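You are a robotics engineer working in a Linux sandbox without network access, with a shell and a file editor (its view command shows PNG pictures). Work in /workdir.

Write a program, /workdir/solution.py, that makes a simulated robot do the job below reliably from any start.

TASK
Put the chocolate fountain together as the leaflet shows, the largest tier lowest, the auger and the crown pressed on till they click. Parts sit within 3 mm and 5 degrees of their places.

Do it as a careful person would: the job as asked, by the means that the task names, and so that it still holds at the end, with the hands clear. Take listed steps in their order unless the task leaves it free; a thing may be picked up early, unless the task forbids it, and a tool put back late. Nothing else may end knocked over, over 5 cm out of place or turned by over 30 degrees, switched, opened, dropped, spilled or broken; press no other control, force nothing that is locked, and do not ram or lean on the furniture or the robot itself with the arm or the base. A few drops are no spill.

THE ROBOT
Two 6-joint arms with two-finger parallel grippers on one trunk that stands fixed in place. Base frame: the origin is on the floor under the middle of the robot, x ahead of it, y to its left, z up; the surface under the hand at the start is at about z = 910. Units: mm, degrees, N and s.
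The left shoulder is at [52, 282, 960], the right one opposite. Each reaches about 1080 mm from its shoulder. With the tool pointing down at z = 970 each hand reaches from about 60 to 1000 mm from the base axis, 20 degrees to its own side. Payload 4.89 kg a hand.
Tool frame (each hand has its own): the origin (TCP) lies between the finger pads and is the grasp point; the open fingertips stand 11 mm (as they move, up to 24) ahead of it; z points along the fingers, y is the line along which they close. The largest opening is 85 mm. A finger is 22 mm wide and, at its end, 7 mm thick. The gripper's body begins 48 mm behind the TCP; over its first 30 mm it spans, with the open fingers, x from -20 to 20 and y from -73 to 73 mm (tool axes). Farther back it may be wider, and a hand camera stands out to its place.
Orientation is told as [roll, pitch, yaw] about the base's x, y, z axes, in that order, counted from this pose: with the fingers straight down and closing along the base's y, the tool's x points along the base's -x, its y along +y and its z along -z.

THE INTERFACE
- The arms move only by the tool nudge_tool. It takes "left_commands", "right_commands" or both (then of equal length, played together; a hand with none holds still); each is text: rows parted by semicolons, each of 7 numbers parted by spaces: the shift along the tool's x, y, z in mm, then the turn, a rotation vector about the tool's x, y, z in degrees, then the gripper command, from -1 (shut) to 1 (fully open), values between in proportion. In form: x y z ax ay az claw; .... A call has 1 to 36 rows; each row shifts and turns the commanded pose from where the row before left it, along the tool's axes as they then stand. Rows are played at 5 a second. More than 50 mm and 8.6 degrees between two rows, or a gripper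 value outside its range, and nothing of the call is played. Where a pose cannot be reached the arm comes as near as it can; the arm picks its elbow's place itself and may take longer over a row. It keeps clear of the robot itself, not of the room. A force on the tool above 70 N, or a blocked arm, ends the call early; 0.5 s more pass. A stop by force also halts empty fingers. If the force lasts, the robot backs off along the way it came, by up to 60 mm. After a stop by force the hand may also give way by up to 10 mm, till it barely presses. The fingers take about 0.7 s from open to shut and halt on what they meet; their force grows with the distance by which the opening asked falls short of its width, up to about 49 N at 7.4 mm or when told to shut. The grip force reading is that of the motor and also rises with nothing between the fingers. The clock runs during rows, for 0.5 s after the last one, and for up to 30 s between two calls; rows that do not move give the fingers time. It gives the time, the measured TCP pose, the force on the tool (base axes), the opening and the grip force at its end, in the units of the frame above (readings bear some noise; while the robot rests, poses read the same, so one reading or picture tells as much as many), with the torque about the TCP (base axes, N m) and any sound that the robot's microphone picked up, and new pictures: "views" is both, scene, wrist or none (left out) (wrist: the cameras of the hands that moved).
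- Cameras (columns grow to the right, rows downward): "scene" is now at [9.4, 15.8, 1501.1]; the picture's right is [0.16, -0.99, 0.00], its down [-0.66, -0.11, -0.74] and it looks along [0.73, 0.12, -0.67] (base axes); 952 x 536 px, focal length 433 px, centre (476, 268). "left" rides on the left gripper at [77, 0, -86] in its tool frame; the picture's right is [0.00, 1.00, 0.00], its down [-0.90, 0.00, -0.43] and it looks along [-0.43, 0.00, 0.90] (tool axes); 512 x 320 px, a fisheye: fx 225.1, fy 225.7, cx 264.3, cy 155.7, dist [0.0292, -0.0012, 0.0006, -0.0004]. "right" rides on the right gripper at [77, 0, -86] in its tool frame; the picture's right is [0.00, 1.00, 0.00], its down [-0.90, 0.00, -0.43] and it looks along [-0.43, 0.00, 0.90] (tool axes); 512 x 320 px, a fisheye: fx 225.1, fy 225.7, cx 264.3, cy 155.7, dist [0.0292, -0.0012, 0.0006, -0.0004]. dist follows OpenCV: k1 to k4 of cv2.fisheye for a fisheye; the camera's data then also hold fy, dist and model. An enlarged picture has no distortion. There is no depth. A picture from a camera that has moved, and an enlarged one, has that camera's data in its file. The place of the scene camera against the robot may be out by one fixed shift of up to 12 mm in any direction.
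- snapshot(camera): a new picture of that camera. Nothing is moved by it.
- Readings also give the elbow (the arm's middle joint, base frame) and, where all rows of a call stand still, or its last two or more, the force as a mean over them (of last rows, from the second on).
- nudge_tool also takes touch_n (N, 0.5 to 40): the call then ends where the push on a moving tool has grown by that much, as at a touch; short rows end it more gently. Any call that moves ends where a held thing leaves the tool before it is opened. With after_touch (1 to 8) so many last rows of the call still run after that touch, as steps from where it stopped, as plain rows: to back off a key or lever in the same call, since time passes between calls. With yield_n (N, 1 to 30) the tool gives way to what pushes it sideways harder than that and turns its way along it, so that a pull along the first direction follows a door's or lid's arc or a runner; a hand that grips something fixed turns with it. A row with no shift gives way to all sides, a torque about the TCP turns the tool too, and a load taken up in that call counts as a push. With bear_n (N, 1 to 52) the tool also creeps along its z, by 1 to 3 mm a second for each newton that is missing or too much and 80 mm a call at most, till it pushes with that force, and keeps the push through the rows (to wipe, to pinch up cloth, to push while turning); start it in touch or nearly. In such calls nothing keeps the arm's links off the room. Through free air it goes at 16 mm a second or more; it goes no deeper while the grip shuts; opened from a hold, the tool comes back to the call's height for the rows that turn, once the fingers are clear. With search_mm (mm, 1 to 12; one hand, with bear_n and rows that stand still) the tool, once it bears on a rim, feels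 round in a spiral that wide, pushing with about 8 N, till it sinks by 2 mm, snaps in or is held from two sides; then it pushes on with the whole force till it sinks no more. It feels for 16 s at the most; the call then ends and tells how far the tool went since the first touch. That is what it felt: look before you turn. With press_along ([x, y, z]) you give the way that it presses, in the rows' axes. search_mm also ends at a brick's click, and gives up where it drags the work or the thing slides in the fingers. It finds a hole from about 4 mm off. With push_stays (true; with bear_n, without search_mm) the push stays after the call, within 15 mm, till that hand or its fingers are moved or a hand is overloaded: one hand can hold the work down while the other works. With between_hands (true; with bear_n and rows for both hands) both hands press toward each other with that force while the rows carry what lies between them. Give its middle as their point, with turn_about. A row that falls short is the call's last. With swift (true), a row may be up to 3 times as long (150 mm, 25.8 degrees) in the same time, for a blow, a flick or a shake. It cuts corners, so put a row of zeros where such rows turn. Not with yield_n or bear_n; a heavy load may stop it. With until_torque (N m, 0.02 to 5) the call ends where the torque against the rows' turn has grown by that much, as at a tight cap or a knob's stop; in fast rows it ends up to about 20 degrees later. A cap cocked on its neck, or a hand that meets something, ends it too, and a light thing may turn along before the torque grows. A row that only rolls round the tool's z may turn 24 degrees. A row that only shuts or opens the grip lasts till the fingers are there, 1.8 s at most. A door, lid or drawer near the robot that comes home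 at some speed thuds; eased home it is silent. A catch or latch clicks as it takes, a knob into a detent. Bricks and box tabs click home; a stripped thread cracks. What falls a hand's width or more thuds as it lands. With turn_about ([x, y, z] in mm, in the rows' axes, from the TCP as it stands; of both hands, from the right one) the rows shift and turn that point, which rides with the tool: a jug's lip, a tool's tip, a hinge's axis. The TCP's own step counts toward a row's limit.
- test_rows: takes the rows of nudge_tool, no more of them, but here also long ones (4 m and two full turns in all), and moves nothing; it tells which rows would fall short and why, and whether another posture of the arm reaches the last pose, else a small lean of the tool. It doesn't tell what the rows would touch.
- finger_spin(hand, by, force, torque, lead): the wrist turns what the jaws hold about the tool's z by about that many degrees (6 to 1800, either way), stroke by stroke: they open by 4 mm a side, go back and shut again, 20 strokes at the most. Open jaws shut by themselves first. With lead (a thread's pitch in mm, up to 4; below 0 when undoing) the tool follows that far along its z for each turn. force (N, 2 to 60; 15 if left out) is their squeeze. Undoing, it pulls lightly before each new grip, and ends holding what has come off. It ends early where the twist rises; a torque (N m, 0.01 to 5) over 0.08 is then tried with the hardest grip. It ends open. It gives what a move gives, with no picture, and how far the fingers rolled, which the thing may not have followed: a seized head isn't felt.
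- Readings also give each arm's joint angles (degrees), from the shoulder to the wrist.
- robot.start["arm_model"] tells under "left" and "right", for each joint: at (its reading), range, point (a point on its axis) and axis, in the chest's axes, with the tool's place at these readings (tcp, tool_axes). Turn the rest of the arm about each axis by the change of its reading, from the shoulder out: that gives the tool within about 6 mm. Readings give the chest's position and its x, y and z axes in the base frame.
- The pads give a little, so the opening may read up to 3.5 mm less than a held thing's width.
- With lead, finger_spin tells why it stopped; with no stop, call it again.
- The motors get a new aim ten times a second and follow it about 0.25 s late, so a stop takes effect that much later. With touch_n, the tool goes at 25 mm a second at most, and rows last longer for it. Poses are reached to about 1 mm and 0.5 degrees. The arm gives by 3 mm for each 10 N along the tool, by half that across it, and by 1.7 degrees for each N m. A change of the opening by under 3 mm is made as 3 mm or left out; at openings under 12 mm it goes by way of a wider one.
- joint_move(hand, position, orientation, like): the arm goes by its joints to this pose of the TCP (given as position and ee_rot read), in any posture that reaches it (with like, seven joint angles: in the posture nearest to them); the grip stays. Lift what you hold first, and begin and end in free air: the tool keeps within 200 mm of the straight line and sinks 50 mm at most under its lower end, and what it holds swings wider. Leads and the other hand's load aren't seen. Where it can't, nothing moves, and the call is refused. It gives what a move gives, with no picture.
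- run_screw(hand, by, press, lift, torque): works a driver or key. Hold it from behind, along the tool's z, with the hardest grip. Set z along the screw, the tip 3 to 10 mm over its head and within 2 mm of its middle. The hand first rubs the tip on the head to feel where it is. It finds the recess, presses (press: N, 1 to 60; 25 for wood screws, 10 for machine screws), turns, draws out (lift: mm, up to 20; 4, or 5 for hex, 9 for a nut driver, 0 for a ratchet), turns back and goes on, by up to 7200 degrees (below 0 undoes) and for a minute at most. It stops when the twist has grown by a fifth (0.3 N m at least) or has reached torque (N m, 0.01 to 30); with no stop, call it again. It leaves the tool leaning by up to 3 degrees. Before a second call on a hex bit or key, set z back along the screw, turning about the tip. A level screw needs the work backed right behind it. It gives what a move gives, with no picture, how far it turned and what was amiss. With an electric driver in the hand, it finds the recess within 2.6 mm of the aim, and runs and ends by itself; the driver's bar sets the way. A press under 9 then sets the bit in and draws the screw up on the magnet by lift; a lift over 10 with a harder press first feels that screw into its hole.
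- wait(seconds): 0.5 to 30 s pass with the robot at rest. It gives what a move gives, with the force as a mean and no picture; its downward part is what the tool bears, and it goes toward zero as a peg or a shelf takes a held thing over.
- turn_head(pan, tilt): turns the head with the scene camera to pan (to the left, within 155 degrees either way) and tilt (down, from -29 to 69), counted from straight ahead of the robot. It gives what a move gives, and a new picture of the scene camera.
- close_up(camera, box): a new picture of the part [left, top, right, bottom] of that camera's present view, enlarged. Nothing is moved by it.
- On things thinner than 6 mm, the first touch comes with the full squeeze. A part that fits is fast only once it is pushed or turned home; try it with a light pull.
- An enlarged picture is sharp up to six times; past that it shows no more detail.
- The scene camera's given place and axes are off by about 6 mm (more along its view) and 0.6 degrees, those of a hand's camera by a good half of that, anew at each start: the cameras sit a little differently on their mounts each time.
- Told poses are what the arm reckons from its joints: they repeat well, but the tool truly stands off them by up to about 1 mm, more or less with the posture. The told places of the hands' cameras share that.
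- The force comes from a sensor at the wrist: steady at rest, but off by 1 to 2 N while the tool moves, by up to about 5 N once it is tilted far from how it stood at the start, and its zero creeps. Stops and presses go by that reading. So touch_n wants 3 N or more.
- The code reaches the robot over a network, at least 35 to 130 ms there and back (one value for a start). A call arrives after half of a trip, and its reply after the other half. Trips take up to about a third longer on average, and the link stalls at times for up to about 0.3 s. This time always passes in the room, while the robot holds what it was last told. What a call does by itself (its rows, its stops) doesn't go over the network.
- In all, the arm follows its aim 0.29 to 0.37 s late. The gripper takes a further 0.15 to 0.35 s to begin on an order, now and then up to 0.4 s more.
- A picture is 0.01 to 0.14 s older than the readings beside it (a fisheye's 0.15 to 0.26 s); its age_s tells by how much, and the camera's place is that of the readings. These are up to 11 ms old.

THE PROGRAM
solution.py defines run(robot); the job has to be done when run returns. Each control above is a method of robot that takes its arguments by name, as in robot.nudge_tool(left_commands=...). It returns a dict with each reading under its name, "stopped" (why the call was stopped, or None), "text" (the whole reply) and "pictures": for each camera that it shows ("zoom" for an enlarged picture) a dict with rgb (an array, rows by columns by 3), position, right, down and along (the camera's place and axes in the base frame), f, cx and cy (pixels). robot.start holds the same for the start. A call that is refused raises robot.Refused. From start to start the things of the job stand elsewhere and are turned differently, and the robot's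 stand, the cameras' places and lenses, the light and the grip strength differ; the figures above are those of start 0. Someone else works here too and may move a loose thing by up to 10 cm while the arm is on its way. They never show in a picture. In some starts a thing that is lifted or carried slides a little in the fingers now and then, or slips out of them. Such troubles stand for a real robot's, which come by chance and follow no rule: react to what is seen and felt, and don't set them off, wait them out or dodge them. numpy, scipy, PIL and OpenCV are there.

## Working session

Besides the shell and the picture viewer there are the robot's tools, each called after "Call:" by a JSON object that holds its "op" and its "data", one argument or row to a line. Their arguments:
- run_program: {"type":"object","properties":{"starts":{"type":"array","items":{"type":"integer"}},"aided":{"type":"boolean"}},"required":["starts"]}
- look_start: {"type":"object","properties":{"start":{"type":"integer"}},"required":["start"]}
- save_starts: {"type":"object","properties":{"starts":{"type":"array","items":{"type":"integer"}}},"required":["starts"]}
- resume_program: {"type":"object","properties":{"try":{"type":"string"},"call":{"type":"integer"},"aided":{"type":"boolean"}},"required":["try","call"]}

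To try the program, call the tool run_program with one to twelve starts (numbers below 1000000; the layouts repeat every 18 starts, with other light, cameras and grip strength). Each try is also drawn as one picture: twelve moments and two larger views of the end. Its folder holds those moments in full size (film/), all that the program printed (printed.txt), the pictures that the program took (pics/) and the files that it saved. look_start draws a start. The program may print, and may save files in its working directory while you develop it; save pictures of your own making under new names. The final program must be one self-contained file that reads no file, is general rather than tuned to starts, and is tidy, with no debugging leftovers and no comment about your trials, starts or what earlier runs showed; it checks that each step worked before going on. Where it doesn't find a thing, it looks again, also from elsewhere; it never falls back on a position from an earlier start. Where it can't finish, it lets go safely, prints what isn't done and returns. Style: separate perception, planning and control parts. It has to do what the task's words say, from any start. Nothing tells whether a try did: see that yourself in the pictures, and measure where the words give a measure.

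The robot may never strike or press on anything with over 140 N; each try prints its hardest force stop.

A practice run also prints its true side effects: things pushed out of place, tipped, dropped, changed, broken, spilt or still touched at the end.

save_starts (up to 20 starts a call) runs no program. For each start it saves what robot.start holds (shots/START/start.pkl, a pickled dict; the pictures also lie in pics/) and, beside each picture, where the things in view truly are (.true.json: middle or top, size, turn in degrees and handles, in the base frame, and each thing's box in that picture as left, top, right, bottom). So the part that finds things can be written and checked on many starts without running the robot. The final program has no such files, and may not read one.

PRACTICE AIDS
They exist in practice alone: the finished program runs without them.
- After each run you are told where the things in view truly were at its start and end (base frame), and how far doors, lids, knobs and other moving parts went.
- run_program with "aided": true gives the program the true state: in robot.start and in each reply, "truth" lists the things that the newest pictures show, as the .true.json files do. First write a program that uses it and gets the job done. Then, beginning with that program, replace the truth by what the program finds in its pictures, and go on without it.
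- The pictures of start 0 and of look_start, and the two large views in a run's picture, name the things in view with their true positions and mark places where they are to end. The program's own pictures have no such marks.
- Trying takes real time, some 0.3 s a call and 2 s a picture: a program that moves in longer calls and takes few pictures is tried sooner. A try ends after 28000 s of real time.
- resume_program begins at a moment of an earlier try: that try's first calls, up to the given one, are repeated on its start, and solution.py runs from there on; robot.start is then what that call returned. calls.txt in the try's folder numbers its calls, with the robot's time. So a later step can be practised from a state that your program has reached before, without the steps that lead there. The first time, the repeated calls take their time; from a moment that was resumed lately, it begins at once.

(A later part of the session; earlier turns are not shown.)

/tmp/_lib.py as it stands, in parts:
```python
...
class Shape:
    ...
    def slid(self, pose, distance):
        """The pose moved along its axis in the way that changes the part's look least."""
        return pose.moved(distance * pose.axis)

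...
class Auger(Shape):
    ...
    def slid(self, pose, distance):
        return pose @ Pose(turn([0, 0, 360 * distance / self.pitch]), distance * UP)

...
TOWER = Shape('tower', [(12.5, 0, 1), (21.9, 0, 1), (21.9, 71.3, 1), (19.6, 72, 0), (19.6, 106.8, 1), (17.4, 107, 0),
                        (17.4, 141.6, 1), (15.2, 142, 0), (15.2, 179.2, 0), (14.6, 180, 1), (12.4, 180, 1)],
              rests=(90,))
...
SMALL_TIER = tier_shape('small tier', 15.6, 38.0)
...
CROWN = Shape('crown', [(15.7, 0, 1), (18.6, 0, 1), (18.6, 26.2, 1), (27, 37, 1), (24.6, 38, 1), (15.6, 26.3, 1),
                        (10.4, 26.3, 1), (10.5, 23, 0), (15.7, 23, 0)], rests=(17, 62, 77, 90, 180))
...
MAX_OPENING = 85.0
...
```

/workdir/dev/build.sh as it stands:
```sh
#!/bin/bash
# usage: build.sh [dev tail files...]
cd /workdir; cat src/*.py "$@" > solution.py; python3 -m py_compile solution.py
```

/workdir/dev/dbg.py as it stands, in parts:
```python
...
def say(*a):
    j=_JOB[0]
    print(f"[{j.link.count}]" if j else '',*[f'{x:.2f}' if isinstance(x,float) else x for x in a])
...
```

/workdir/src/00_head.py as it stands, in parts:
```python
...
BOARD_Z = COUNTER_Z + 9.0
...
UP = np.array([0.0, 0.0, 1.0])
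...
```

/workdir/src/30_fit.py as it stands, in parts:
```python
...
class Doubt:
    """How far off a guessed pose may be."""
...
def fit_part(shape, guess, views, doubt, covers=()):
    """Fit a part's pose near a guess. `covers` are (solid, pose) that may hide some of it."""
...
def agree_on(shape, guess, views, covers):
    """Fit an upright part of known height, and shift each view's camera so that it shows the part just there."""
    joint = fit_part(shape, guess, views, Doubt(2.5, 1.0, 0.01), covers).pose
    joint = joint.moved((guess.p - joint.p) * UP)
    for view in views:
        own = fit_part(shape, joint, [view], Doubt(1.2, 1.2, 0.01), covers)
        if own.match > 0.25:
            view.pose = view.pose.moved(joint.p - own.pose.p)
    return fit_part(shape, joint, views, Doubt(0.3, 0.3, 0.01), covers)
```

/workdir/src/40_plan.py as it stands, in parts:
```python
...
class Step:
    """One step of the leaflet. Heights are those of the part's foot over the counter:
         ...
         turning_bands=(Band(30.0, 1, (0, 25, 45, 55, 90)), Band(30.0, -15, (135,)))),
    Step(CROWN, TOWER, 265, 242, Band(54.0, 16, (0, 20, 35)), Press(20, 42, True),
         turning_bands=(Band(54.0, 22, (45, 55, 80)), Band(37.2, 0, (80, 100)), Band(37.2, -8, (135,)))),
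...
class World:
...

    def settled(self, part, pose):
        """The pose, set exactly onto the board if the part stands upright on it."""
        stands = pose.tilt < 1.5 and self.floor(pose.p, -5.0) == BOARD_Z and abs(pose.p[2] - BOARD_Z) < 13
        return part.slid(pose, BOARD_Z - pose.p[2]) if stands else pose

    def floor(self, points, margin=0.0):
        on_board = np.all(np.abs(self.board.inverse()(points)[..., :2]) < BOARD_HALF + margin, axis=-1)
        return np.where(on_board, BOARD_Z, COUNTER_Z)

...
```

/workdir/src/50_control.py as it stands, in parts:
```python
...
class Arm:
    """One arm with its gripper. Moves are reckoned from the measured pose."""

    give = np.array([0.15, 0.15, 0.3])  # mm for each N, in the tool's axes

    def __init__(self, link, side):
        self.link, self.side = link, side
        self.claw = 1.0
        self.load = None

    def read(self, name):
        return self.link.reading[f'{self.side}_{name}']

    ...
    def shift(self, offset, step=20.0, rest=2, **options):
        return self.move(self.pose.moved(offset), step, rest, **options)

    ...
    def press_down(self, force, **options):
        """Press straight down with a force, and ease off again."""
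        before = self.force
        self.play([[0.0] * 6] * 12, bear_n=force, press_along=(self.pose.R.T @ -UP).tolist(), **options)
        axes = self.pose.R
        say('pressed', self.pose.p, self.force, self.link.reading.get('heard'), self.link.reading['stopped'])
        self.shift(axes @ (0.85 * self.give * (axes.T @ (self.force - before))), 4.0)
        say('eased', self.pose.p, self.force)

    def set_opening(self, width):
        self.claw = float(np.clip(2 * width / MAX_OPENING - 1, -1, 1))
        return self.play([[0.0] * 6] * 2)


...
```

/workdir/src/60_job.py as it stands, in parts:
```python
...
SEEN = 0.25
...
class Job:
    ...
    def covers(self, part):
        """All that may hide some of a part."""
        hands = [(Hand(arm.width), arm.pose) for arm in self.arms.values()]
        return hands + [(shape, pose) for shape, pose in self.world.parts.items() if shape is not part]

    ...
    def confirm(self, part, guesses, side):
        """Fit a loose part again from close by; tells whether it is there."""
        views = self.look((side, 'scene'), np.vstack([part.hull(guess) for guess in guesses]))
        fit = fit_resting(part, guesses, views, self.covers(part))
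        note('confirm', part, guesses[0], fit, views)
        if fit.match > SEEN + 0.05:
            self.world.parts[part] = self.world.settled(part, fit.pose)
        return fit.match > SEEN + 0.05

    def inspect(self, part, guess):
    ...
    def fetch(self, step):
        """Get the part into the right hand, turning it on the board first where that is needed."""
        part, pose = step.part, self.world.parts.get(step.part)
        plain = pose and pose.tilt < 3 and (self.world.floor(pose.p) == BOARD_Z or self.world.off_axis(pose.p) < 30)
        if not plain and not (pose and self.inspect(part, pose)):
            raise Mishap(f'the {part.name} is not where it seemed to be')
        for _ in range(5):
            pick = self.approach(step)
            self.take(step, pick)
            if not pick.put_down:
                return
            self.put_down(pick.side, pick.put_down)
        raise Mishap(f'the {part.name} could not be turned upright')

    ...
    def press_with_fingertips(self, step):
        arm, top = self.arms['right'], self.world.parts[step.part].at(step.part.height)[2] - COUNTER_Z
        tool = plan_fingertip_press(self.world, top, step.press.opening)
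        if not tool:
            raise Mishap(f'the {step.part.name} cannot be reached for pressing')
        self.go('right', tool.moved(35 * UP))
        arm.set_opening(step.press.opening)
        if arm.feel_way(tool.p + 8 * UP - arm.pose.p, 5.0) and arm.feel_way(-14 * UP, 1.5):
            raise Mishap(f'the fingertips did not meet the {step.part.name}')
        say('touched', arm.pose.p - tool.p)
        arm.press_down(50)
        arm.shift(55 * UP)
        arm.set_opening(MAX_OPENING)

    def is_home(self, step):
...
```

View /workdir/runs/016_start100/film.png

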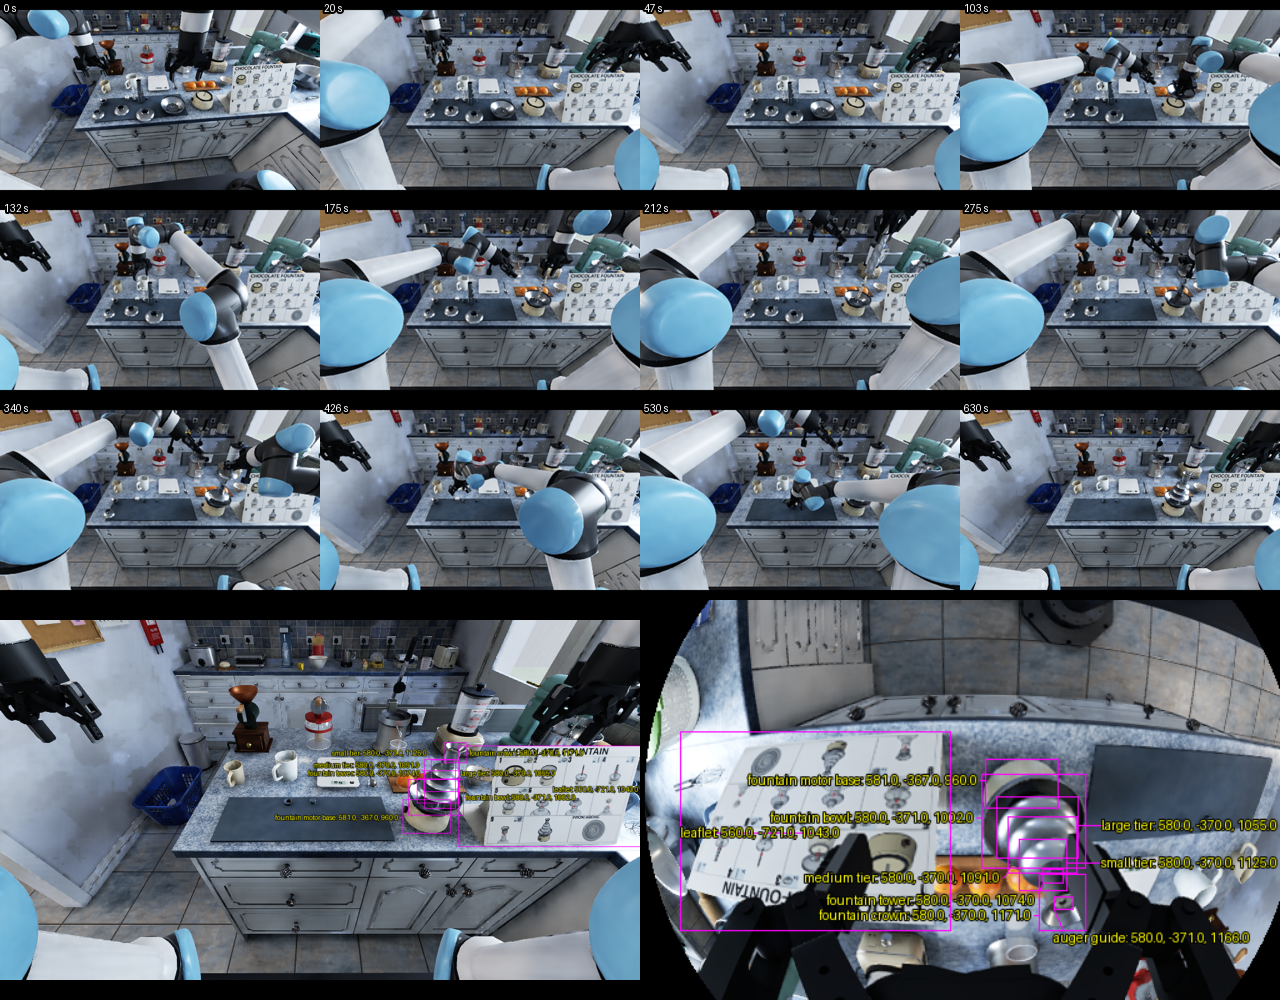

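```bash
cd /workdir && python3 - <<'E'
def sub(p,a,b):
    s=open(p).read();assert a in s,(p,a);open(p,'w').write(s.replace(a,b))
sub('src/40_plan.py','Step(CROWN, TOWER,','Step(CROWN, SMALL_TIER,')
sub('src/50_control.py','give = np.array([0.15, 0.15, 0.3])','give = np.array([0.2, 0.2, 0.42])')
sub('src/50_control.py','(0.85 * self.give *','(self.give *')
sub('src/30_fit.py','Doubt(1.2, 1.2, 0.01)','Doubt(1.8, 1.5, 0.01)')
sub('src/60_job.py','''        arm.shift(55 * UP)
        arm.set_opening(MAX_OPENING)
''','''        arm.shift(12 * UP, rest=1)
        arm.set_opening(MAX_OPENING)
        arm.shift(45 * UP)
''')
sub('src/60_job.py','''        if fit.match > SEEN + 0.05:
            self.world.parts[part] = self.world.settled(part, fit.pose)
        return fit.match > SEEN + 0.05
''','''        pose, match = fit.pose, fit.match
        if self.world.stands_on_board(pose):
            pose = part.slid(pose, BOARD_Z - pose.p[2])
            own = fit_part(part, pose, views[:1], Doubt(2.5, 0.1, 0.1), self.covers(part))
            say('own', own.pose.p, own.match)
            pose, match = own.pose if own.match > SEEN else pose, max(match, own.match - 0.1)
        if match > SEEN + 0.05:
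            self.world.parts[part] = pose
        return match > SEEN + 0.05
''')
sub('src/40_plan.py','''    def settled(self, part, pose):
        """The pose, set exactly onto the board if the part stands upright on it."""
        stands = pose.tilt < 1.5 and self.floor(pose.p, -5.0) == BOARD_Z and abs(pose.p[2] - BOARD_Z) < 13
        return part.slid(pose, BOARD_Z - pose.p[2]) if stands else pose
''','''    def stands_on_board(self, pose):
        return pose.tilt < 1.5 and self.floor(pose.p, -3.0) == BOARD_Z and abs(pose.p[2] - BOARD_Z) < 13
''')
sub('src/60_job.py',"plain = pose and pose.tilt < 3 and","plain = pose and pose.tilt < 5 and")
E
dev/build.sh dev/dbg.py
```

```text
(no output)
```

Call:
{"op": "run_program", "data": {
  "starts": [109,115,119],
  "aided": true
}}

```text
start 109: the program ran to its end; ended at 467 s after 272 calls; force stops 0; side effects: none; picture: runs/017_start109/film.png
truly, at the start (base frame, mm): fountain motor base middle [504.0, -374.0, 960.0], turned -93.0 degrees; fountain bowl middle [557.0, -176.0, 941.0], turned -63.0 degrees; fountain tower middle [758.0, -37.0, 949.0], turned -93.0 degrees; large tier middle [493.0, 16.0, 934.0], turned -91.0 degrees; medium tier middle [488.0, 156.0, 934.0], turned -91.0 degrees; small tier middle [484.0, 273.0, 934.0], turned -91.0 degrees; auger guide middle [608.0, 148.0, 928.0], turned 65.0 degrees; auger middle [605.0, 95.0, 1006.0], turned -91.0 degrees; fountain crown middle [583.0, 311.0, 938.0], turned 101.0 degrees; fountain parts board middle [533.0, 37.0, 922.0], turned -91.0 degrees; cream jug middle [760.0, 142.0, 960.0], turned 150.0 degrees; bean cup middle [727.0, 340.0, 948.0], turned -180.0 degrees; kitchen scale tare button middle [714.0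, -135.0, 929.0], slid to -0.0 (shut 0.0, open 2.0); orange half middle [720.0, -354.0, 940.0], turned 90.0 degrees; dessert spoon middle [789.0, -222.0, 914.0], turned 178.0 degrees; orange half middle [732.0, -437.0, 940.0], turned 90.0 degrees
truly, at the end (base frame, mm): fountain motor base middle [504.0, -374.0, 960.0], turned -93.0 degrees; fountain bowl middle [507.0, -374.0, 1002.0], turned -77.0 degrees; fountain tower middle [530.0, -129.0, 940.0], turned -30.0 degrees; large tier middle [523.0, 15.0, 934.0], turned -92.0 degrees; medium tier middle [488.0, 156.0, 934.0], turned -91.0 degrees; small tier middle [484.0, 273.0, 934.0], turned -91.0 degrees; auger guide middle [608.0, 148.0, 928.0], turned 65.0 degrees; auger middle [508.0, -375.0, 1085.0], turned -138.0 degrees; fountain crown middle [583.0, 311.0, 938.0], turned 101.0 degrees; leaflet middle [529.0, -682.0, 1043.0], turned -88.0 degrees
truly, parts that move: kitchen scale tare button slides from 0 (shut) to 2 (open) mm: -0 at the start, -0 to -0 on the way, -0 at the end; baking top drawer slides from 0 (shut) to 355 (open) mm: 0 at the start, 0 to 0 on the way, 0 at the end; mill crank turns from 0 (shut) to 360 (open) degrees: 0 at the start, 0 to 0 on the way, 0 at the end; press arm turns from -62 (shut) to 0 (open) degrees: -61.8 at the start, -61.8 to -61.8 on the way, -61.8 at the end; mixing left drawer slides from 0 (shut) to 355 (open) mm: 0 at the start, 0 to 0 on the way, 0 at the end
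.73  939.89] d [-0.42 -0.51  0.03] tilt 89.95 m 0.22 [0.28 0.14]
tower, attempt 4: the tower is not where it was
[192] fountain [ 0.9  -0.48 -0.74] 0.49
[192] places [array([ 531., -129.,  940.]), array([ 511., -158.,  945.]), array([540., -95., 944.]), array([ 498., -192.,  941.]), array([ 705.,  -16., 1018.]), array([728., -16., 999.])]
[196] #21 confirm tower [ 485.28 -207.01  940.77] d [-0.46  0.07  0.09] tilt 90.20 m 0.55 [0.46 0.59]
[199] #22 confirm tower [ 485.36 -207.02  940.71] d [ 0.08 -0.01 -0.06] tilt 90.21 m 0.54 [0.45 0.58]
[202] #23 confirm tower [ 485.58 -207.67  940.03] d [ 0.22 -0.64 -0.67] tilt 89.99 m 0.23 [0.3  0.13]
tower, attempt 5: the tower is not where it was
[214] fountain [ 0.91 -0.54 -0.75] 0.49
[214] places [array([ 531., -129.,  940.]), array([ 510., -157.,  945.]), array([ 705.,  -16., 1018.]), array([543., -97., 941.]), array([ 728.,  -16., 1000.])]
[218] #24 confirm tower [ 485.31 -206.62  940.93] d [-0.32  0.49  0.18] tilt 90.44 m 0.54 [0.46 0.58]
[221] #25 confirm tower [ 485.42 -206.68  940.85] d [ 0.11 -0.06 -0.08] tilt 90.40 m 0.54 [0.47 0.57]
[224] #26 confirm tower [ 485.66 -207.73  939.8 ] d [ 0.25 -1.05 -1.05] tilt 89.93 m 0.22 [0.28 0.13]
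tower, attempt 6: the tower is not where it was
[236] fountain [ 0.94 -0.57 -0.78] 0.49
[236] places [array([ 531., -129.,  940.]), array([ 510., -158.,  945.]), array([ 499., -192.,  940.]), array([543., -97., 941.]), array([ 705.,  -16., 1018.]), array([ 728.,  -16., 1000.])]
[240] #27 confirm tower [ 485.66 -207.11  940.39] d [ 0.05 -0.02 -0.41] tilt 90.10 m 0.56 [0.46 0.6 ]
[243] #28 confirm tower [ 485.79 -207.17  940.24] d [ 0.13 -0.05 -0.15] tilt 90.09 m 0.54 [0.45 0.59]
[246] #29 confirm tower [ 485.68 -207.76  939.95] d [-0.12 -0.6  -0.28] tilt 89.95 m 0.25 [0.33 0.14]
tower, attempt 7: the tower is not where it was
[258] fountain [ 0.95 -0.56 -0.78] 0.49
[258] places [array([ 531., -129.,  940.]), array([ 510., -158.,  945.]), array([540., -95., 944.]), array([ 705.,  -16., 1018.]), array([728., -16., 999.])]
[262] #30 confirm tower [ 485.89 -207.18  940.14] d [ 0.24 -0.05 -0.59] tilt 90.04 m 0.54 [0.45 0.58]
[265] #31 confirm tower [ 486.03 -207.2   939.98] d [ 0.14 -0.02 -0.16] tilt 90.02 m 0.54 [0.45 0.59]
[268] #32 confirm tower [ 485.6  -207.75  940.  ] d [-0.43 -0.55  0.02] tilt 89.95 m 0.24 [0.31 0.14]
tower, attempt 8: the tower is not where it was
Not done: the tower could not be put on. Not in place: tower, large tier, medium tier, small tier, guide, crown.

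start 115: the program ran to its end; ended at 1201 s after 587 calls; force stops 0; side effects: none; picture: runs/017_start115/film.png
truly, at the start (base frame, mm): fountain motor base middle [610.0, -358.0, 960.0], turned -80.0 degrees; fountain bowl middle [517.0, -152.0, 941.0], turned 19.0 degrees; fountain tower middle [798.0, 60.0, 932.0], turned -93.0 degrees; large tier middle [530.0, 22.0, 934.0], turned -90.0 degrees; medium tier middle [521.0, 162.0, 934.0], turned -90.0 degrees; small tier middle [513.0, 339.0, 933.0], turned 0.0 degrees; auger guide middle [673.0, 198.0, 928.0], turned 51.0 degrees; auger middle [640.0, 105.0, 1006.0], turned -90.0 degrees; fountain crown middle [648.0, 298.0, 938.0], turned 60.0 degrees; fountain parts board middle [570.0, 45.0, 922.0], turned -90.0 degrees
truly, at the end (base frame, mm): fountain motor base middle [610.0, -360.0, 960.0], turned -77.0 degrees; fountain bowl middle [614.0, -360.0, 1002.0], turned 9.0 degrees; fountain tower middle [614.0, -360.0, 1074.0], turned -126.0 degrees; large tier middle [614.0, -360.0, 1055.0], turned -78.0 degrees; medium tier middle [614.0, -360.0, 1120.0], turned -54.0 degrees; small tier middle [513.0, 339.0, 933.0], turned 0.0 degrees; auger guide middle [673.0, 198.0, 928.0], turned 51.0 degrees; auger middle [614.0, -359.0, 1085.0], turned -116.0 degrees; fountain crown middle [648.0, 298.0, 938.0], turned 60.0 degrees; leaflet middle [586.0, -675.0, 1043.0], turned -88.0 degrees
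truly, parts that move: kitchen scale tare button slides from 0 (shut) to 2 (open) mm: -0 at the start, -0 to -0 on the way, -0 at the end; mixing left drawer slides from 0 (shut) to 355 (open) mm: 0 at the start, 0 to 0 on the way, 0 at the end; baking top drawer slides from 0 (shut) to 355 (open) mm: 0 at the start, 0 to 0 on the way, 0 at the end; baking second drawer slides from 0 (shut) to 355 (open) mm: 0 at the start, 0 to 0 on the way, 0 at the end; grounds drawer slides from 0 (shut) to 80 (open) mm: 0 at the start, 0 to 0 on the way, 0 at the end
.35]
[491] #70 held medium tier [ 615.41 -357.72 1196.45] d [-0.88  0.69 -0.53] tilt 0.26 m 0.34 [0.62 0.05 0.25]
[492] corrected [  0.24  -3.09 -14.45] 0.26 left [ 0.04 -0.55  0.15] 0.30
[495] #71 mate tower [ 615.68 -360.95  983.98] d [ 0.02 -0.13 -0.02] tilt 0.00 m 0.34 [0.43 0.16 0.33]
[495] #72 held medium tier [ 614.09 -359.81 1182.07] d [-1.53  0.45  0.22] tilt 0.28 m 0.31 [0.62 0.05 0.16]
[496] corrected [ 1.59 -1.13 -0.07] 0.28 left [ 0.7  -0.24  0.02] 0.33
[497] lower 240 True [  0.1    0.04 239.68] [-1.2  0.8  0.9]
[498] lower 183 False [  0.53  -0.56 238.17] [-1.2  0.7 -0.3]
[501] #73 see medium tier [ 616.16 -359.14 1143.63] d [-0.05  2.37 -4.54] tilt 7.87 m 0.28 [0.04 0.7  0.05]
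[503] lower 183 False [  0.1    0.17 197.3 ] [-1.1  2.3  1.8]
[506] #74 see medium tier [ 614.76 -360.46 1106.52] d [-1.02  0.31 -0.78] tilt 0.59 m 0.32 [0.05 0.69 0.06]
[507] pressed [ 605.2 -363.2 1153.5] [-6.   5.3  7.3] None None
[508] eased [ 604.1 -363.5 1153.3] [-1.3  5.3  3.2]
[509] lower 183 False [  0.64   0.27 196.66] [-2.5  4.8  1.2]
[512] #75 see medium tier [ 615.24 -359.99 1106.68] d [-1.08  0.68  0.03] tilt 1.18 m 0.31 [0.06 0.71 0.02]
[513] pressed [ 602.5 -363.7 1153. ] [2.5 5.5 9.3] None None
[514] eased [ 603.  -363.5 1153.2] [0.4 4.6 5.3]
[515] lower 183 False [ -0.27  -0.13 196.77] [-0.1  4.8  2. ]
[518] #76 see medium tier [ 614.25 -359.48 1107.05] d [-1.16  1.59  0.28] tilt 1.14 m 0.31 [0.06 0.71 0.02]
[519] pressed [ 604.6 -363.9 1153.1] [-5.7  5.8  8. ] None None
[520] eased [ 603.7 -363.5 1152.8] [-0.9  5.5  3.7]
medium tier, attempt 7: the medium tier does not go on
[531] fountain [-1.47  0.14  1.72] 0.32
[535] #77 see medium tier [ 616.92 -361.66 1165.07] d [ 1.25 -0.72 90.07] tilt 3.15 m 0.17 [0.08 0.26 0.  ]
[536] places [array([701., -97., 960.]), array([ 724., -101.,  942.]), array([754., 387., 943.]), array([865., 387., 949.])]
[540] #78 confirm medium tier [696.57 -98.6  946.85] d [-0.1  -0.4   0.67] tilt 157.45 m 0.09 [0.04 0.14]
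[544] #79 confirm medium tier [ 717.71 -105.15  928.73] d [-0.97 -1.33  0.16] tilt 155.99 m 0.09 [0.04 0.14]
[549] #80 confirm medium tier [753.48 386.35 928.55] d [-0.06 -0.24  0.05] tilt 0.13 m 0.10 [0.07 0.14]
[579] places [array([871., 114., 948.])]
[583] #81 confirm medium tier [865.24 120.33 933.16] d [-2.23  4.85  0.08] tilt 16.91 m 0.05 [0.03 0.07]
medium tier, attempt 8: the medium tier is not found
Not done: the medium tier could not be put on. Not in place: medium tier, small tier, guide, crown.

start 119: the program ran to its end; ended at 641 s after 302 calls; force stops 0; side effects: none; picture: runs/017_start119/film.png
truly, at the start (base frame, mm): fountain motor base middle [573.0, -378.0, 960.0], turned -90.0 degrees; fountain bowl middle [560.0, -194.0, 941.0], turned 87.0 degrees; fountain tower middle [684.0, -67.0, 1009.0], turned -103.0 degrees; large tier middle [544.0, 13.0, 934.0], turned -90.0 degrees; medium tier middle [557.0, 150.0, 934.0], turned 106.0 degrees; small tier middle [495.0, 336.0, 931.0], turned 20.0 degrees; auger guide middle [702.0, 13.0, 923.0], turned 84.0 degrees; auger middle [654.0, 95.0, 1006.0], turned -90.0 degrees; fountain crown middle [632.0, 303.0, 938.0], turned 83.0 degrees; fountain parts board middle [584.0, 35.0, 922.0], turned -90.0 degrees; bean cup middle [777.0, 340.0, 948.0], turned -180.0 degrees; cream jug middle [810.0, 142.0, 960.0], turned 150.0 degrees
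truly, at the end (base frame, mm): fountain motor base middle [573.0, -378.0, 960.0], turned -90.0 degrees; fountain bowl middle [578.0, -377.0, 1002.0], turned 73.0 degrees; fountain tower middle [578.0, -377.0, 1074.0], turned -118.0 degrees; large tier middle [578.0, -377.0, 1055.0], turned -154.0 degrees; medium tier middle [578.0, -377.0, 1091.0], turned 61.0 degrees; small tier middle [578.0, -376.0, 1125.0], turned -66.0 degrees; auger guide middle [578.0, -377.0, 1166.0], turned -25.0 degrees; auger middle [578.0, -378.0, 1085.0], turned -127.0 degrees; fountain crown middle [578.0, -377.0, 1171.0], turned 42.0 degrees; leaflet middle [580.0, -718.0, 1043.0], turned -91.0 degrees
truly, parts that move: mill crank turns from 0 (shut) to 360 (open) degrees: 0 at the start, 0 to 0 on the way, 0 at the end; kitchen scale tare button slides from 0 (shut) to 2 (open) mm: -0 at the start, -0 to -0 on the way, -0 at the end; mixing left drawer slides from 0 (shut) to 355 (open) mm: 0 at the start, 0 to 0 on the way, 0 at the end; baking top drawer slides from 0 (shut) to 355 (open) mm: 0 at the start, 0 to 0 on the way, 0 at the end; baking second drawer slides from 0 (shut) to 355 (open) mm: 0 at the start, 0 to 0 on the way, 0 at the end; grounds drawer slides from 0 (shut) to 80 (open) mm: 0 at the start, 0 to 0 on the way, 0 at the end
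97.33   7.92 918.42] d [-0.46  0.82 -0.39] tilt 57.83 m 0.57 [0.74 0.33]
[220] gripped left 29.20 49.00 [-0.8  0.2  1.1] [ 0.19 -0.27 -0.26]
[224] put down [ 622.88 -129.1   919.45] [ 2.7 -0.8  0.5]
[230] #30 confirm guide [ 623.08 -128.87  919.  ] d [ 0.2   0.23 -0.45] tilt 0.12 m 0.73 [0.77 0.61]
[230] own [ 623.13 -128.75  919.  ] 0.83
[235] gripped right 29.20 49.20 [ 0.6 -0.2  1.6] [-0.19  0.45  0.55]
[242] #31 mate tower [ 578.62 -377.52  984.02] d [0.8  0.16 0.02] tilt 0.00 m 0.60 [0.48 0.41 0.58]
[242] #32 held guide [ 578.86 -378.82 1196.13] d [-0.01  0.15 -0.07] tilt 0.69 m 0.51 [0.46 0.32 0.52]
[243] corrected [ -0.24   1.3  -14.13] 0.69 left [-0.08 -0.45  0.17] 0.36
[244] lower 240 False [ -0.17  -0.35 250.53] [0.7 0.  1.2]
[249] #33 see guide [ 578.48 -376.87 1161.25] d [-0.14  0.66  0.25] tilt 3.03 m 0.47 [0.32 0.28 0.67]
[249] on fountain [-0.14  0.66  4.25]
[253] touched [-0.02 -0.08 -0.56]
[254] pressed [ 578.1 -377.5 1198.7] [ 2.3 -0.9 51.4] None None
[255] eased [ 578.9 -378.1 1198.8] [0.1 0.6 4.4]
[261] #34 see guide [ 578.2  -378.04 1158.11] d [-0.42 -0.52 -2.89] tilt 0.72 m 0.46 [0.47 0.14 0.63]
[261] on fountain [-0.42 -0.52  1.11]
[261] == crown
[265] #35 confirm crown [632.49 303.84 919.18] d [ 0.72  0.04 -0.39] tilt 0.11 m 0.60 [0.61 0.56]
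[265] own [632.57 303.73 919.14] 0.64
[270] gripped right 52.70 48.60 [ 0.9 -0.5  0.1] [-0.4  -0.17  0.29]
[276] #36 mate small tier [ 577.54 -377.48 1110.  ] d [-1.08  0.04  0.  ] tilt 0.00 m 0.72 [0.64 0.71 0.69]
[276] #37 held crown [ 578.03 -378.6  1197.41] d [-1.23 -0.09 -0.01] tilt 0.54 m 0.72 [0.73 0.59 0.71]
[277] corrected [ -0.5    1.12 -12.41] 0.54 left [-0.94  0.63 -0.53] 0.15
[278] lower 243 True [  0.1    0.8  243.33] [ 1.3 -4.1  3.4]
[279] lower 238 False [  0.34   0.57 243.24] [ 1.2 -1.3  2.6]
[280] pressed [ 574.6 -376.5 1189.6] [ 2.  -4.3 18.9] None None
[281] eased [ 574.4 -376.5 1189.9] [ 2.3 -3.9  6. ]
[286] #38 see crown [ 577.58 -376.94 1154.82] d [0.04 0.55 3.82] tilt 0.18 m 0.50 [0.5  0.16 0.72]
[286] on fountain [0.04 0.55 2.82]
[290] touched [-0.04 -0.22 -1.26]
[291] HEARD snap
[291] pressed [ 578.1 -376.9 1186.2] [ 2.2  0.  25.9] snap None
[292] eased [ 578.3 -377.1 1190. ] [ 0.9  1.  12.1]
[293] STOPPED stopped in row 2 (right hand): the held thing left the tool; the commanded pose is now the measured one
[298] #39 see crown [ 578.63 -376.95 1153.28] d [1.1  0.53 1.28] tilt 0.62 m 0.43 [0.38 0.08 0.69]
[298] on fountain [1.1  0.53 1.28]
The fountain is put together.
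```

```bash
cd /workdir && sed -n 17,42p runs/017_start109/printed.txt | cut -c1-260; echo ======; sed -n 1,125p runs/017_start115/printed.txt | cut -c1-200
```

```text
[71] #6 mate bowl [ 508.02 -373.57  979.98] d [ 0.17  0.11 -0.02] tilt 0.00 m 0.49 [0.6  0.46 0.36]
[71] #7 held auger [ 506.46 -371.98 1033.28] d [0.1  0.8  0.18] tilt 0.42 m 0.52 [0.53 0.47 0.43]
[72] corrected [  1.57  -1.6  -13.28] 0.42 left [-0.22  0.52 -0.68] 0.23
[73] lower 78 False [ 0.44 -0.17 89.89] [0.3 0.5 2.1]
[74] HEARD snap
[74] pressed [ 507.5 -373.3 1138.3] [-4.9 -3.4 46.9] snap None
[75] eased [ 507.6 -374.3 1138.5] [ 4.1 -2.   2.3]
[81] #8 see auger [ 507.36 -373.24  999.51] d [-0.67  0.33  1.51] tilt 0.18 m 0.47 [0.56 0.5  0.15]
[81] on fountain [-0.67  0.33  1.51]
[81] == tower
[86] #9 confirm tower [668.36 -33.4  948.78] d [ 0.47  0.05 -0.64] tilt 90.05 m 0.43 [0.42 0.4 ]
[89] #10 confirm tower [668.94 -33.44 948.27] d [ 0.58 -0.04 -0.52] tilt 89.77 m 0.41 [0.38 0.4 ]
[94] gripped right 42.00 42.70 [-1.6  0.9  0.4] [-0.28 -0.39 -0.18]
[96] STOPPED stopped in row 9 (right hand): the held thing left the tool; the commanded pose is now the measured one
tower, attempt 1: the tower slipped from the fingers
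[110] fountain [ 0.91 -0.49 -0.75] 0.49
[110] places [array([ 585., -116.,  940.]), array([ 705.,  -16., 1018.]), array([ 728.,  -16., 1000.]), array([ 582., -148.,  940.])]
[114] #11 confirm tower [ 494.48 -114.67  940.86] d [-0.3   0.01  0.37] tilt 90.09 m 0.34 [0.26 0.4 ]
[117] #12 confirm tower [ 494.52 -114.66  940.82] d [ 0.04  0.01 -0.03] tilt 90.08 m 0.35 [0.27 0.41]
[120] #13 confirm tower [ 494.16 -114.68  941.19] d [-0.36 -0.02  0.37] tilt 89.88 m 0.35 [0.28 0.4 ]
[125] gripped right 42.00 42.90 [-0.7  0.9  0.8] [0.26 0.18 0.72]
[129] put down [ 485.61 -207.16  941.32] [-0.3  0.1  0.5]
[135] #14 confirm tower [ 485.65 -207.66  940.19] d [ 0.04 -0.5  -1.12] tilt 90.06 m 0.24 [0.3  0.15]
tower, attempt 2: the tower is not where it was
[147] fountain [ 0.93 -0.55 -0.77] 0.50
[147] places [array([ 531., -129.,  940.]), array([ 510., -158.,  945.]), array([541., -95., 944.]), array([ 498., -192.,  940.]), array([ 705.,  -16., 1018.]), array([728., -16., 999.])]
======
[33] survey [569.  45. 919.] base [ 615. -358.  960.] t0 bowl [ 517. -152.  942.] t1 auger [ 640.  108. 1006.] t0 tower [800.  62. 931.] t90 large tier [530.  24. 934.] t0 medium tier [520. 165. 934.]
[33] == bowl
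[36] #1 confirm bowl [ 516.89 -151.62  919.63] d [-0.23 -0.05  0.06] tilt 0.30 m 0.38 [0.18 0.57]
[36] own [ 517.83 -150.54  919.  ] 0.25
[41] gripped right 24.10 47.60 [0.2 0.5 0.1] [-0.71  0.34  0.11]
[47] #2 mate base [ 614.88 -357.6   909.99] d [-0.35  0.16 -0.01] tilt 0.32 m 0.37 [0.63 0.11 0.  ]
[47] #3 held bowl [ 615.98 -357.68 1035.91] d [-0.75 -0.25  0.71] tilt 0.50 m 0.32 [0.6  0.04 0.27]
[48] corrected [ -1.1    0.08 -15.91] 0.50 left [ 0.55  0.13 -0.1 ] 0.21
[49] lower 78 True [-0.05  0.27 77.5 ] [ 0.2 -0.3 -1.9]
[50] lower 66 False [ 0.15  0.37 70.5 ] [0.4 0.1 0.5]
[55] #4 see bowl [ 615.24 -357.13  981.47] d [0.36 0.47 1.47] tilt 0.31 m 0.35 [0.58 0.04 0.34]
[55] on fountain [0.36 0.47 1.47]
[55] == auger
[60] #5 confirm auger [639.12 107.5  919.29] d [ 0.04 -0.33  0.04] tilt 0.46 m 0.33 [0.12 0.44]
[60] own [639.91 105.73 919.01] 0.54
[65] gripped right 22.40 47.90 [0.  0.1 0.2] [-0.16 -0.04  0.3 ]
[71] #6 mate bowl [ 614.93 -356.98  980.01] d [0.04 0.63 0.01] tilt 0.00 m 0.44 [0.57 0.46 0.26]
[71] #7 held auger [ 613.42 -358.17 1036.85] d [-0.52 -0.26  0.05] tilt 0.48 m 0.41 [0.33 0.41 0.43]
[72] corrected [  1.51   1.19 -16.85] 0.48 left [-0.27 -0.03  0.25] 0.17
[73] lower 78 False [-0.09 -0.11 89.65] [ 0.2 -0.5  0.9]
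[74] HEARD snap
[74] pressed [ 615.3 -357.5 1124.7] [ 0.8 -0.8 36.6] snap None
[75] eased [ 615.5 -357.7 1124.7] [2.1 0.2 4.2]
[80] #8 see auger [ 615.18 -358.31  998.86] d [ 0.25 -1.34  0.86] tilt 0.52 m 0.32 [0.27 0.25 0.44]
[80] on fountain [ 0.25 -1.34  0.86]
[80] == tower
[85] #9 confirm tower [707.14  66.95 933.  ] d [-2.78 -0.18  2.18] tilt 89.78 m 0.35 [0.15 0.57]
[88] #10 confirm tower [709.29  67.11 931.42] d [ 2.15  0.16 -1.58] tilt 89.62 m 0.33 [0.09 0.52]
[93] gripped right 42.00 47.90 [-0.1 -0.5  0.3] [-0.4   0.47  0.33]
[98] put down [ 609.3  -164.87  940.46] [-0.1 -0.3  0.6]
[104] #11 confirm tower [ 608.1  -165.39  942.48] d [-1.2  -0.52  2.02] tilt 90.34 m 0.37 [0.25 0.46]
[109] gripped right 29.20 47.50 [-1.9  1.7  0.7] [0.92 0.34 0.52]
[116] #12 mate auger [ 615.01 -357.95  998.04] d [ 0.08 -0.98  0.04] tilt 0.00 m 0.36 [0.46 0.12 0.4 ]
[116] #13 held tower [ 614.62 -358.56 1195.22] d [ 1.02 -0.5  -0.48] tilt 1.36 m 0.38 [0.6  0.21 0.28]
[117] corrected [  0.39   0.6  -13.22] 1.36 left [-0.9   0.39 -0.01] 0.22
[120] #14 mate auger [ 614.95 -357.86  998.03] d [-0.05  0.09  0.03] tilt 0.00 m 0.36 [0.43 0.13 0.43]
[120] #15 held tower [ 615.87 -358.18 1181.94] d [-0.04  0.16 -0.07] tilt 0.42 m 0.41 [0.62 0.25 0.26]
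[121] corrected [-0.92  0.32  0.06] 0.42 left [0.66 0.34 0.47] 0.23
[122] lower 240 True [ -0.56   0.66 241.43] [-1.   0.9 -0.8]
[124] lower 92 True [ 0.14  0.81 90.73] [-0.6 -1.6  0.3]
[125] lower 70 False [ 0.33  0.65 76.14] [-0.4 -1.2  0.8]
[130] #16 see tower [ 614.21 -357.46  985.83] d [-0.75  0.4   1.83] tilt 0.50 m 0.34 [0.54 0.21 0.21]
[130] on fountain [-0.75  0.4   1.83]
[130] == large tier
[135] #17 confirm large tier [528.4   21.45 921.77] d [-1.3  -2.62  2.59] tilt 0.08 m 0.39 [0.55 0.1 ]
[135] own [531.3   22.9  919.02] 0.20
[140] gripped right 46.80 47.30 [-1.6  1.9  1.4] [-0.46  0.1   0.04]
[146] #18 mate tower [ 614.91 -357.71  984.01] d [-0.04  0.15  0.01] tilt 0.00 m 0.33 [0.48 0.07 0.36]
[146] #19 held large tier [ 613.02 -358.98 1196.45] d [0.66 0.74 0.74] tilt 0.38 m 0.38 [0.63 0.04 0.36]
[147] corrected [  1.89   1.27 -14.45] 0.38 left [-0.31 -0.33  0.35] 0.38
[148] lower 240 True [ -1.09   0.33 239.95] [-1.9  1.4 -0.4]
[149] lower 148 False [ -0.06   0.18 166.14] [-1.4  1.9 -1.2]
[152] #20 see large tier [ 612.97 -357.31 1078.02] d [-1.88  0.23  1.88] tilt 5.14 m 0.35 [0.71 0.05 0.31]
[154] lower 148 False [ -0.21  -0.28 167.95] [-1.9  1.6 -1.2]
[157] #21 see large tier [ 614.88 -358.08 1077.86] d [ 0.18 -0.08 -0.09] tilt 2.33 m 0.35 [0.74 0.06 0.27]
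[159] lower 148 True [ -0.91   0.15 147.85] [-1.4  2.2 -0.5]
[160] lower 126 False [ -0.31  -0.18 132.45] [-1.5  1.6  1.6]
[166] #22 see large tier [ 615.11 -358.25 1041.61] d [ 0.2  -0.54  1.61] tilt 0.44 m 0.33 [0.63 0.05 0.39]
[166] on fountain [ 0.2  -0.54  1.61]
[166] == medium tier
[171] #23 confirm medium tier [519.72 161.05 921.53] d [-0.83 -3.99  2.29] tilt 0.10 m 0.42 [0.61 0.11]
[171] own [521.99 163.45 919.04] 0.27
[176] gripped right 42.80 47.50 [-0.9  1.3  0.6] [0.69 0.35 0.11]
[182] #24 mate tower [ 616.   -358.26  983.92] d [ 1.09 -0.55 -0.08] tilt 0.00 m 0.35 [0.48 0.11 0.35]
[182] #25 held medium tier [ 613.27 -356.57 1198.57] d [-3.11  0.13  1.41] tilt 0.38 m 0.35 [0.65 0.04 0.27]
[183] corrected [  2.73  -1.69 -16.57] 0.38 left [-0.02  0.7   0.36] 0.14
[186] #26 mate tower [ 616.17 -358.39  983.99] d [ 0.17 -0.13 -0.01] tilt 0.00 m 0.34 [0.44 0.17 0.31]
[186] #27 held medium tier [ 614.86 -358.31 1182.16] d [-1.16  0.65  0.52] tilt 0.44 m 0.33 [0.65 0.05 0.19]
[187] corrected [ 1.31 -0.08 -0.16] 0.44 left [ 0.16 -0.18 -0.28] 0.09
[188] lower 240 True [  0.44   0.47 239.88] [-1.3  1.   0.5]
[189] lower 183 False [  0.34   0.38 239.58] [-1.2  1.6 -0.6]
[192] #28 see medium tier [ 614.78 -358.94 1150.93] d [-1.73 -0.92  1.35] tilt 6.46 m 0.26 [0.25 0.06 0.41]
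[194] lower 240 True [  0.23   0.7  239.71] [-1.3  1.3  0.1]
[195] lower 183 False [ -0.37   0.5  202.11] [-2.4  1.1 -0.4]
[198] #29 see medium tier [ 613.61 -357.76 1112.99] d [-2.19  0.14  0.87] tilt 6.48 m 0.32 [0.38 0.06 0.43]
[200] lower 183 False [ -0.22   0.43 202.8 ] [-1.1  1.6  0.7]
[203] #30 see medium tier [ 617.44 -358.42 1112.23] d [ 1.49 -0.45 -0.57] tilt 0.67 m 0.32 [0.44 0.07 0.4 ]
[204] STOPPED stopped in row 12 (right hand): it sank and bears again, or is held from two sides; the commanded pose is now the measured one
[204] pressed [ 605.5 -358.2 1115.3] [-2.1  1.7  1.7] None stopped in row 12 (right hand): it sank and bears again, or is held from two sides; the commanded pose is now the measured one
[205] eased [ 605.5 -358.2 1115.3] [-0.9  1.7  1.3]
[206] lower 161 False [ -2.38   0.06 168.74] [-1.9  1.7  2.4]
[209] #31 see medium tier [ 614.53 -358.2  1078.6 ] d [ 0.74  0.14 -0.13] tilt 0.44 m 0.36 [0.63 0.06 0.4 ]
[210] pressed [ 606.4 -360.  1115.2] [-4.3  8.4  9. ] None None
[211] eased [ 605.5 -359.7 1115.1] [-1.4  7.3  4.8]
medium tier, attempt 1: the medium tier does not go on
[222] fountain [-1.13 -0.43  1.58] 0.31
[226] #32 see medium tier [ 614.65 -359.17 1078.52] d [-1.52 -0.77  3.52] tilt 0.32 m 0.36 [0.6  0.04 0.32]
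[226] on fountain [-1.52 -0.77  3.52]
[231] #33 confirm medium tier [ 614.78 -359.47 1078.19] d [ 0.14 -0.31 -0.33] tilt 0.30 m 0.44 [0.34 0.49]
[236] gripped right 42.40 47.20 [-1.6  1.7  0.5] [0.26 0.18 0.2 ]
[242] #34 mate tower [ 615.57 -359.28  983.97] d [-0.6  -0.89 -0.03] tilt 0.00 m 0.36 [0.46 0.15 0.35]
[242] #35 held medium tier [ 615.3  -357.59 1196.05] d [-0.72  0.49 -0.82] tilt 0.24 m 0.35 [0.64 0.05 0.26]
[243] corrected [  0.27  -1.69 -14.05] 0.24 left [ 0.07 -0.29  0.15] 0.24
[244] lower 240 True [ -0.37   0.19 240.15] [-1.6  1.1  0.5]
[245] lower 183 False [ -0.27   0.08 200.95] [-1.3  1.7  0.3]
[248] #36 see medium tier [ 614.84 -360.38 1112.38] d [-0.46 -1.18  1.44] tilt 3.10 m 0.36 [0.56 0.08 0.38]
[250] lower 183 True [ -0.31  -0.41 183.17] [-5.1  1.8  1.4]
[251] lower 161 False [ -0.06  -0.05 168.54] [-2.3  1.8  1. ]
[254] #37 see medium tier [ 615.45 -358.65 1078.48] d [-0.07  0.68 -0.07] tilt 0.38 m 0.39 [0.66 0.06 0.43]
[255] pressed [ 607.4 -356.9 1119.1] [-7.1 -1.4  8.2] None None
[256] eased [ 606.3 -356.9 1118.7] [-1.6 -0.7  2.1]
[257] lower 161 False [ -0.38   1.22 167.91] [-1.3  1.2  1.1]
[260] #38 see medium tier [ 615.12 -357.09 1078.59] d [-0.07  0.96  0.68] tilt 0.32 m 0.37 [0.64 0.05 0.4 ]
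[261] pressed [ 604.8 -356.3 1117.6] [-0.1 -3.9  7. ] None None
[262] eased [ 604.8 -356.7 1117.6] [-0.4 -2.4  5.2]
[263] lower 161 False [ -1.58   1.74 166.61] [-1.4 -0.8  2. ]
[268] #39 see medium tier [ 615.07 -357.36 1077.75] d [-0.5   1.92  2.75] tilt 0.46 m 0.31 [0.54 0.04 0.32]
[268] on fountain [-0.5   1.92  2.75]
medium tier, attempt 2: the medium tier is not home
[278] fountain [-0.21  0.98  1.54] 0.31
[282] #40 see medium tier [ 614.15 -356.85 1078.43] d [-1.42  2.43  3.43] tilt 0.35 m 0.38 [0.6  0.04 0.35]
[282] on fountain [-1.42  2.43  3.43]
[287] #41 confirm medium tier [ 612.83 -355.38 1078.53] d [-1.31  1.47  0.11] tilt 0.06 m 0.35 [0.64 0.  ]
[292] gripped right 42.00 48.00 [-0.8  1.1  1. ] [-0.18  0.18  0.62]
[298] #42 mate tower [ 615.57 -357.73  983.92] d [ 0.    1.56 -0.08] tilt 0.00 m 0.35 [0.46 0.12 0.35]
[298] #43 held medium tier [ 615.75 -358.83 1196.27] d [ 0.74  0.8  -0.75] tilt 0.11 m 0.35 [0.65 0.06 0.22]
[299] corrected [ -0.18   1.1  -14.27] 0.11 left [-0.48  0.3  -0.27] 0.11
[300] lower 240 True [ -0.02  -0.5  240.47] [-1.2  1.6  0.1]
[301] lower 183 False [ -0.92  -0.6  201.57] [-1.   1.4  1.9]
[304] #44 see medium tier [ 615.83 -359.01 1112.21] d [ 1.18 -0.68  0.65] tilt 0.63 m 0.29 [0.56 0.04 0.25]
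[305] STOPPED stopped in row 12 (right hand): it sank and bears again, or is held from two sides; the commanded pose is now the measured one
[305] pressed [ 604.3 -356.8 1120.5] [-1.4  1.9  0.8] None stopped in row 12 (right hand): it sank and bears again, or is held from two sides; the commanded pose is now the measured one
[306] eased [ 604.3 -356.7 1120.5] [-0.9  2.1  0.9]
[307] lower 161 False [ -1.67   1.33 167.5 ] [-1.8  2.3  1.4]
[313] #45 see medium tier [ 614.94 -357.23 1078.32] d [-0.64  0.49  3.32] tilt 0.37 m 0.30 [0.57 0.04 0.25]
```

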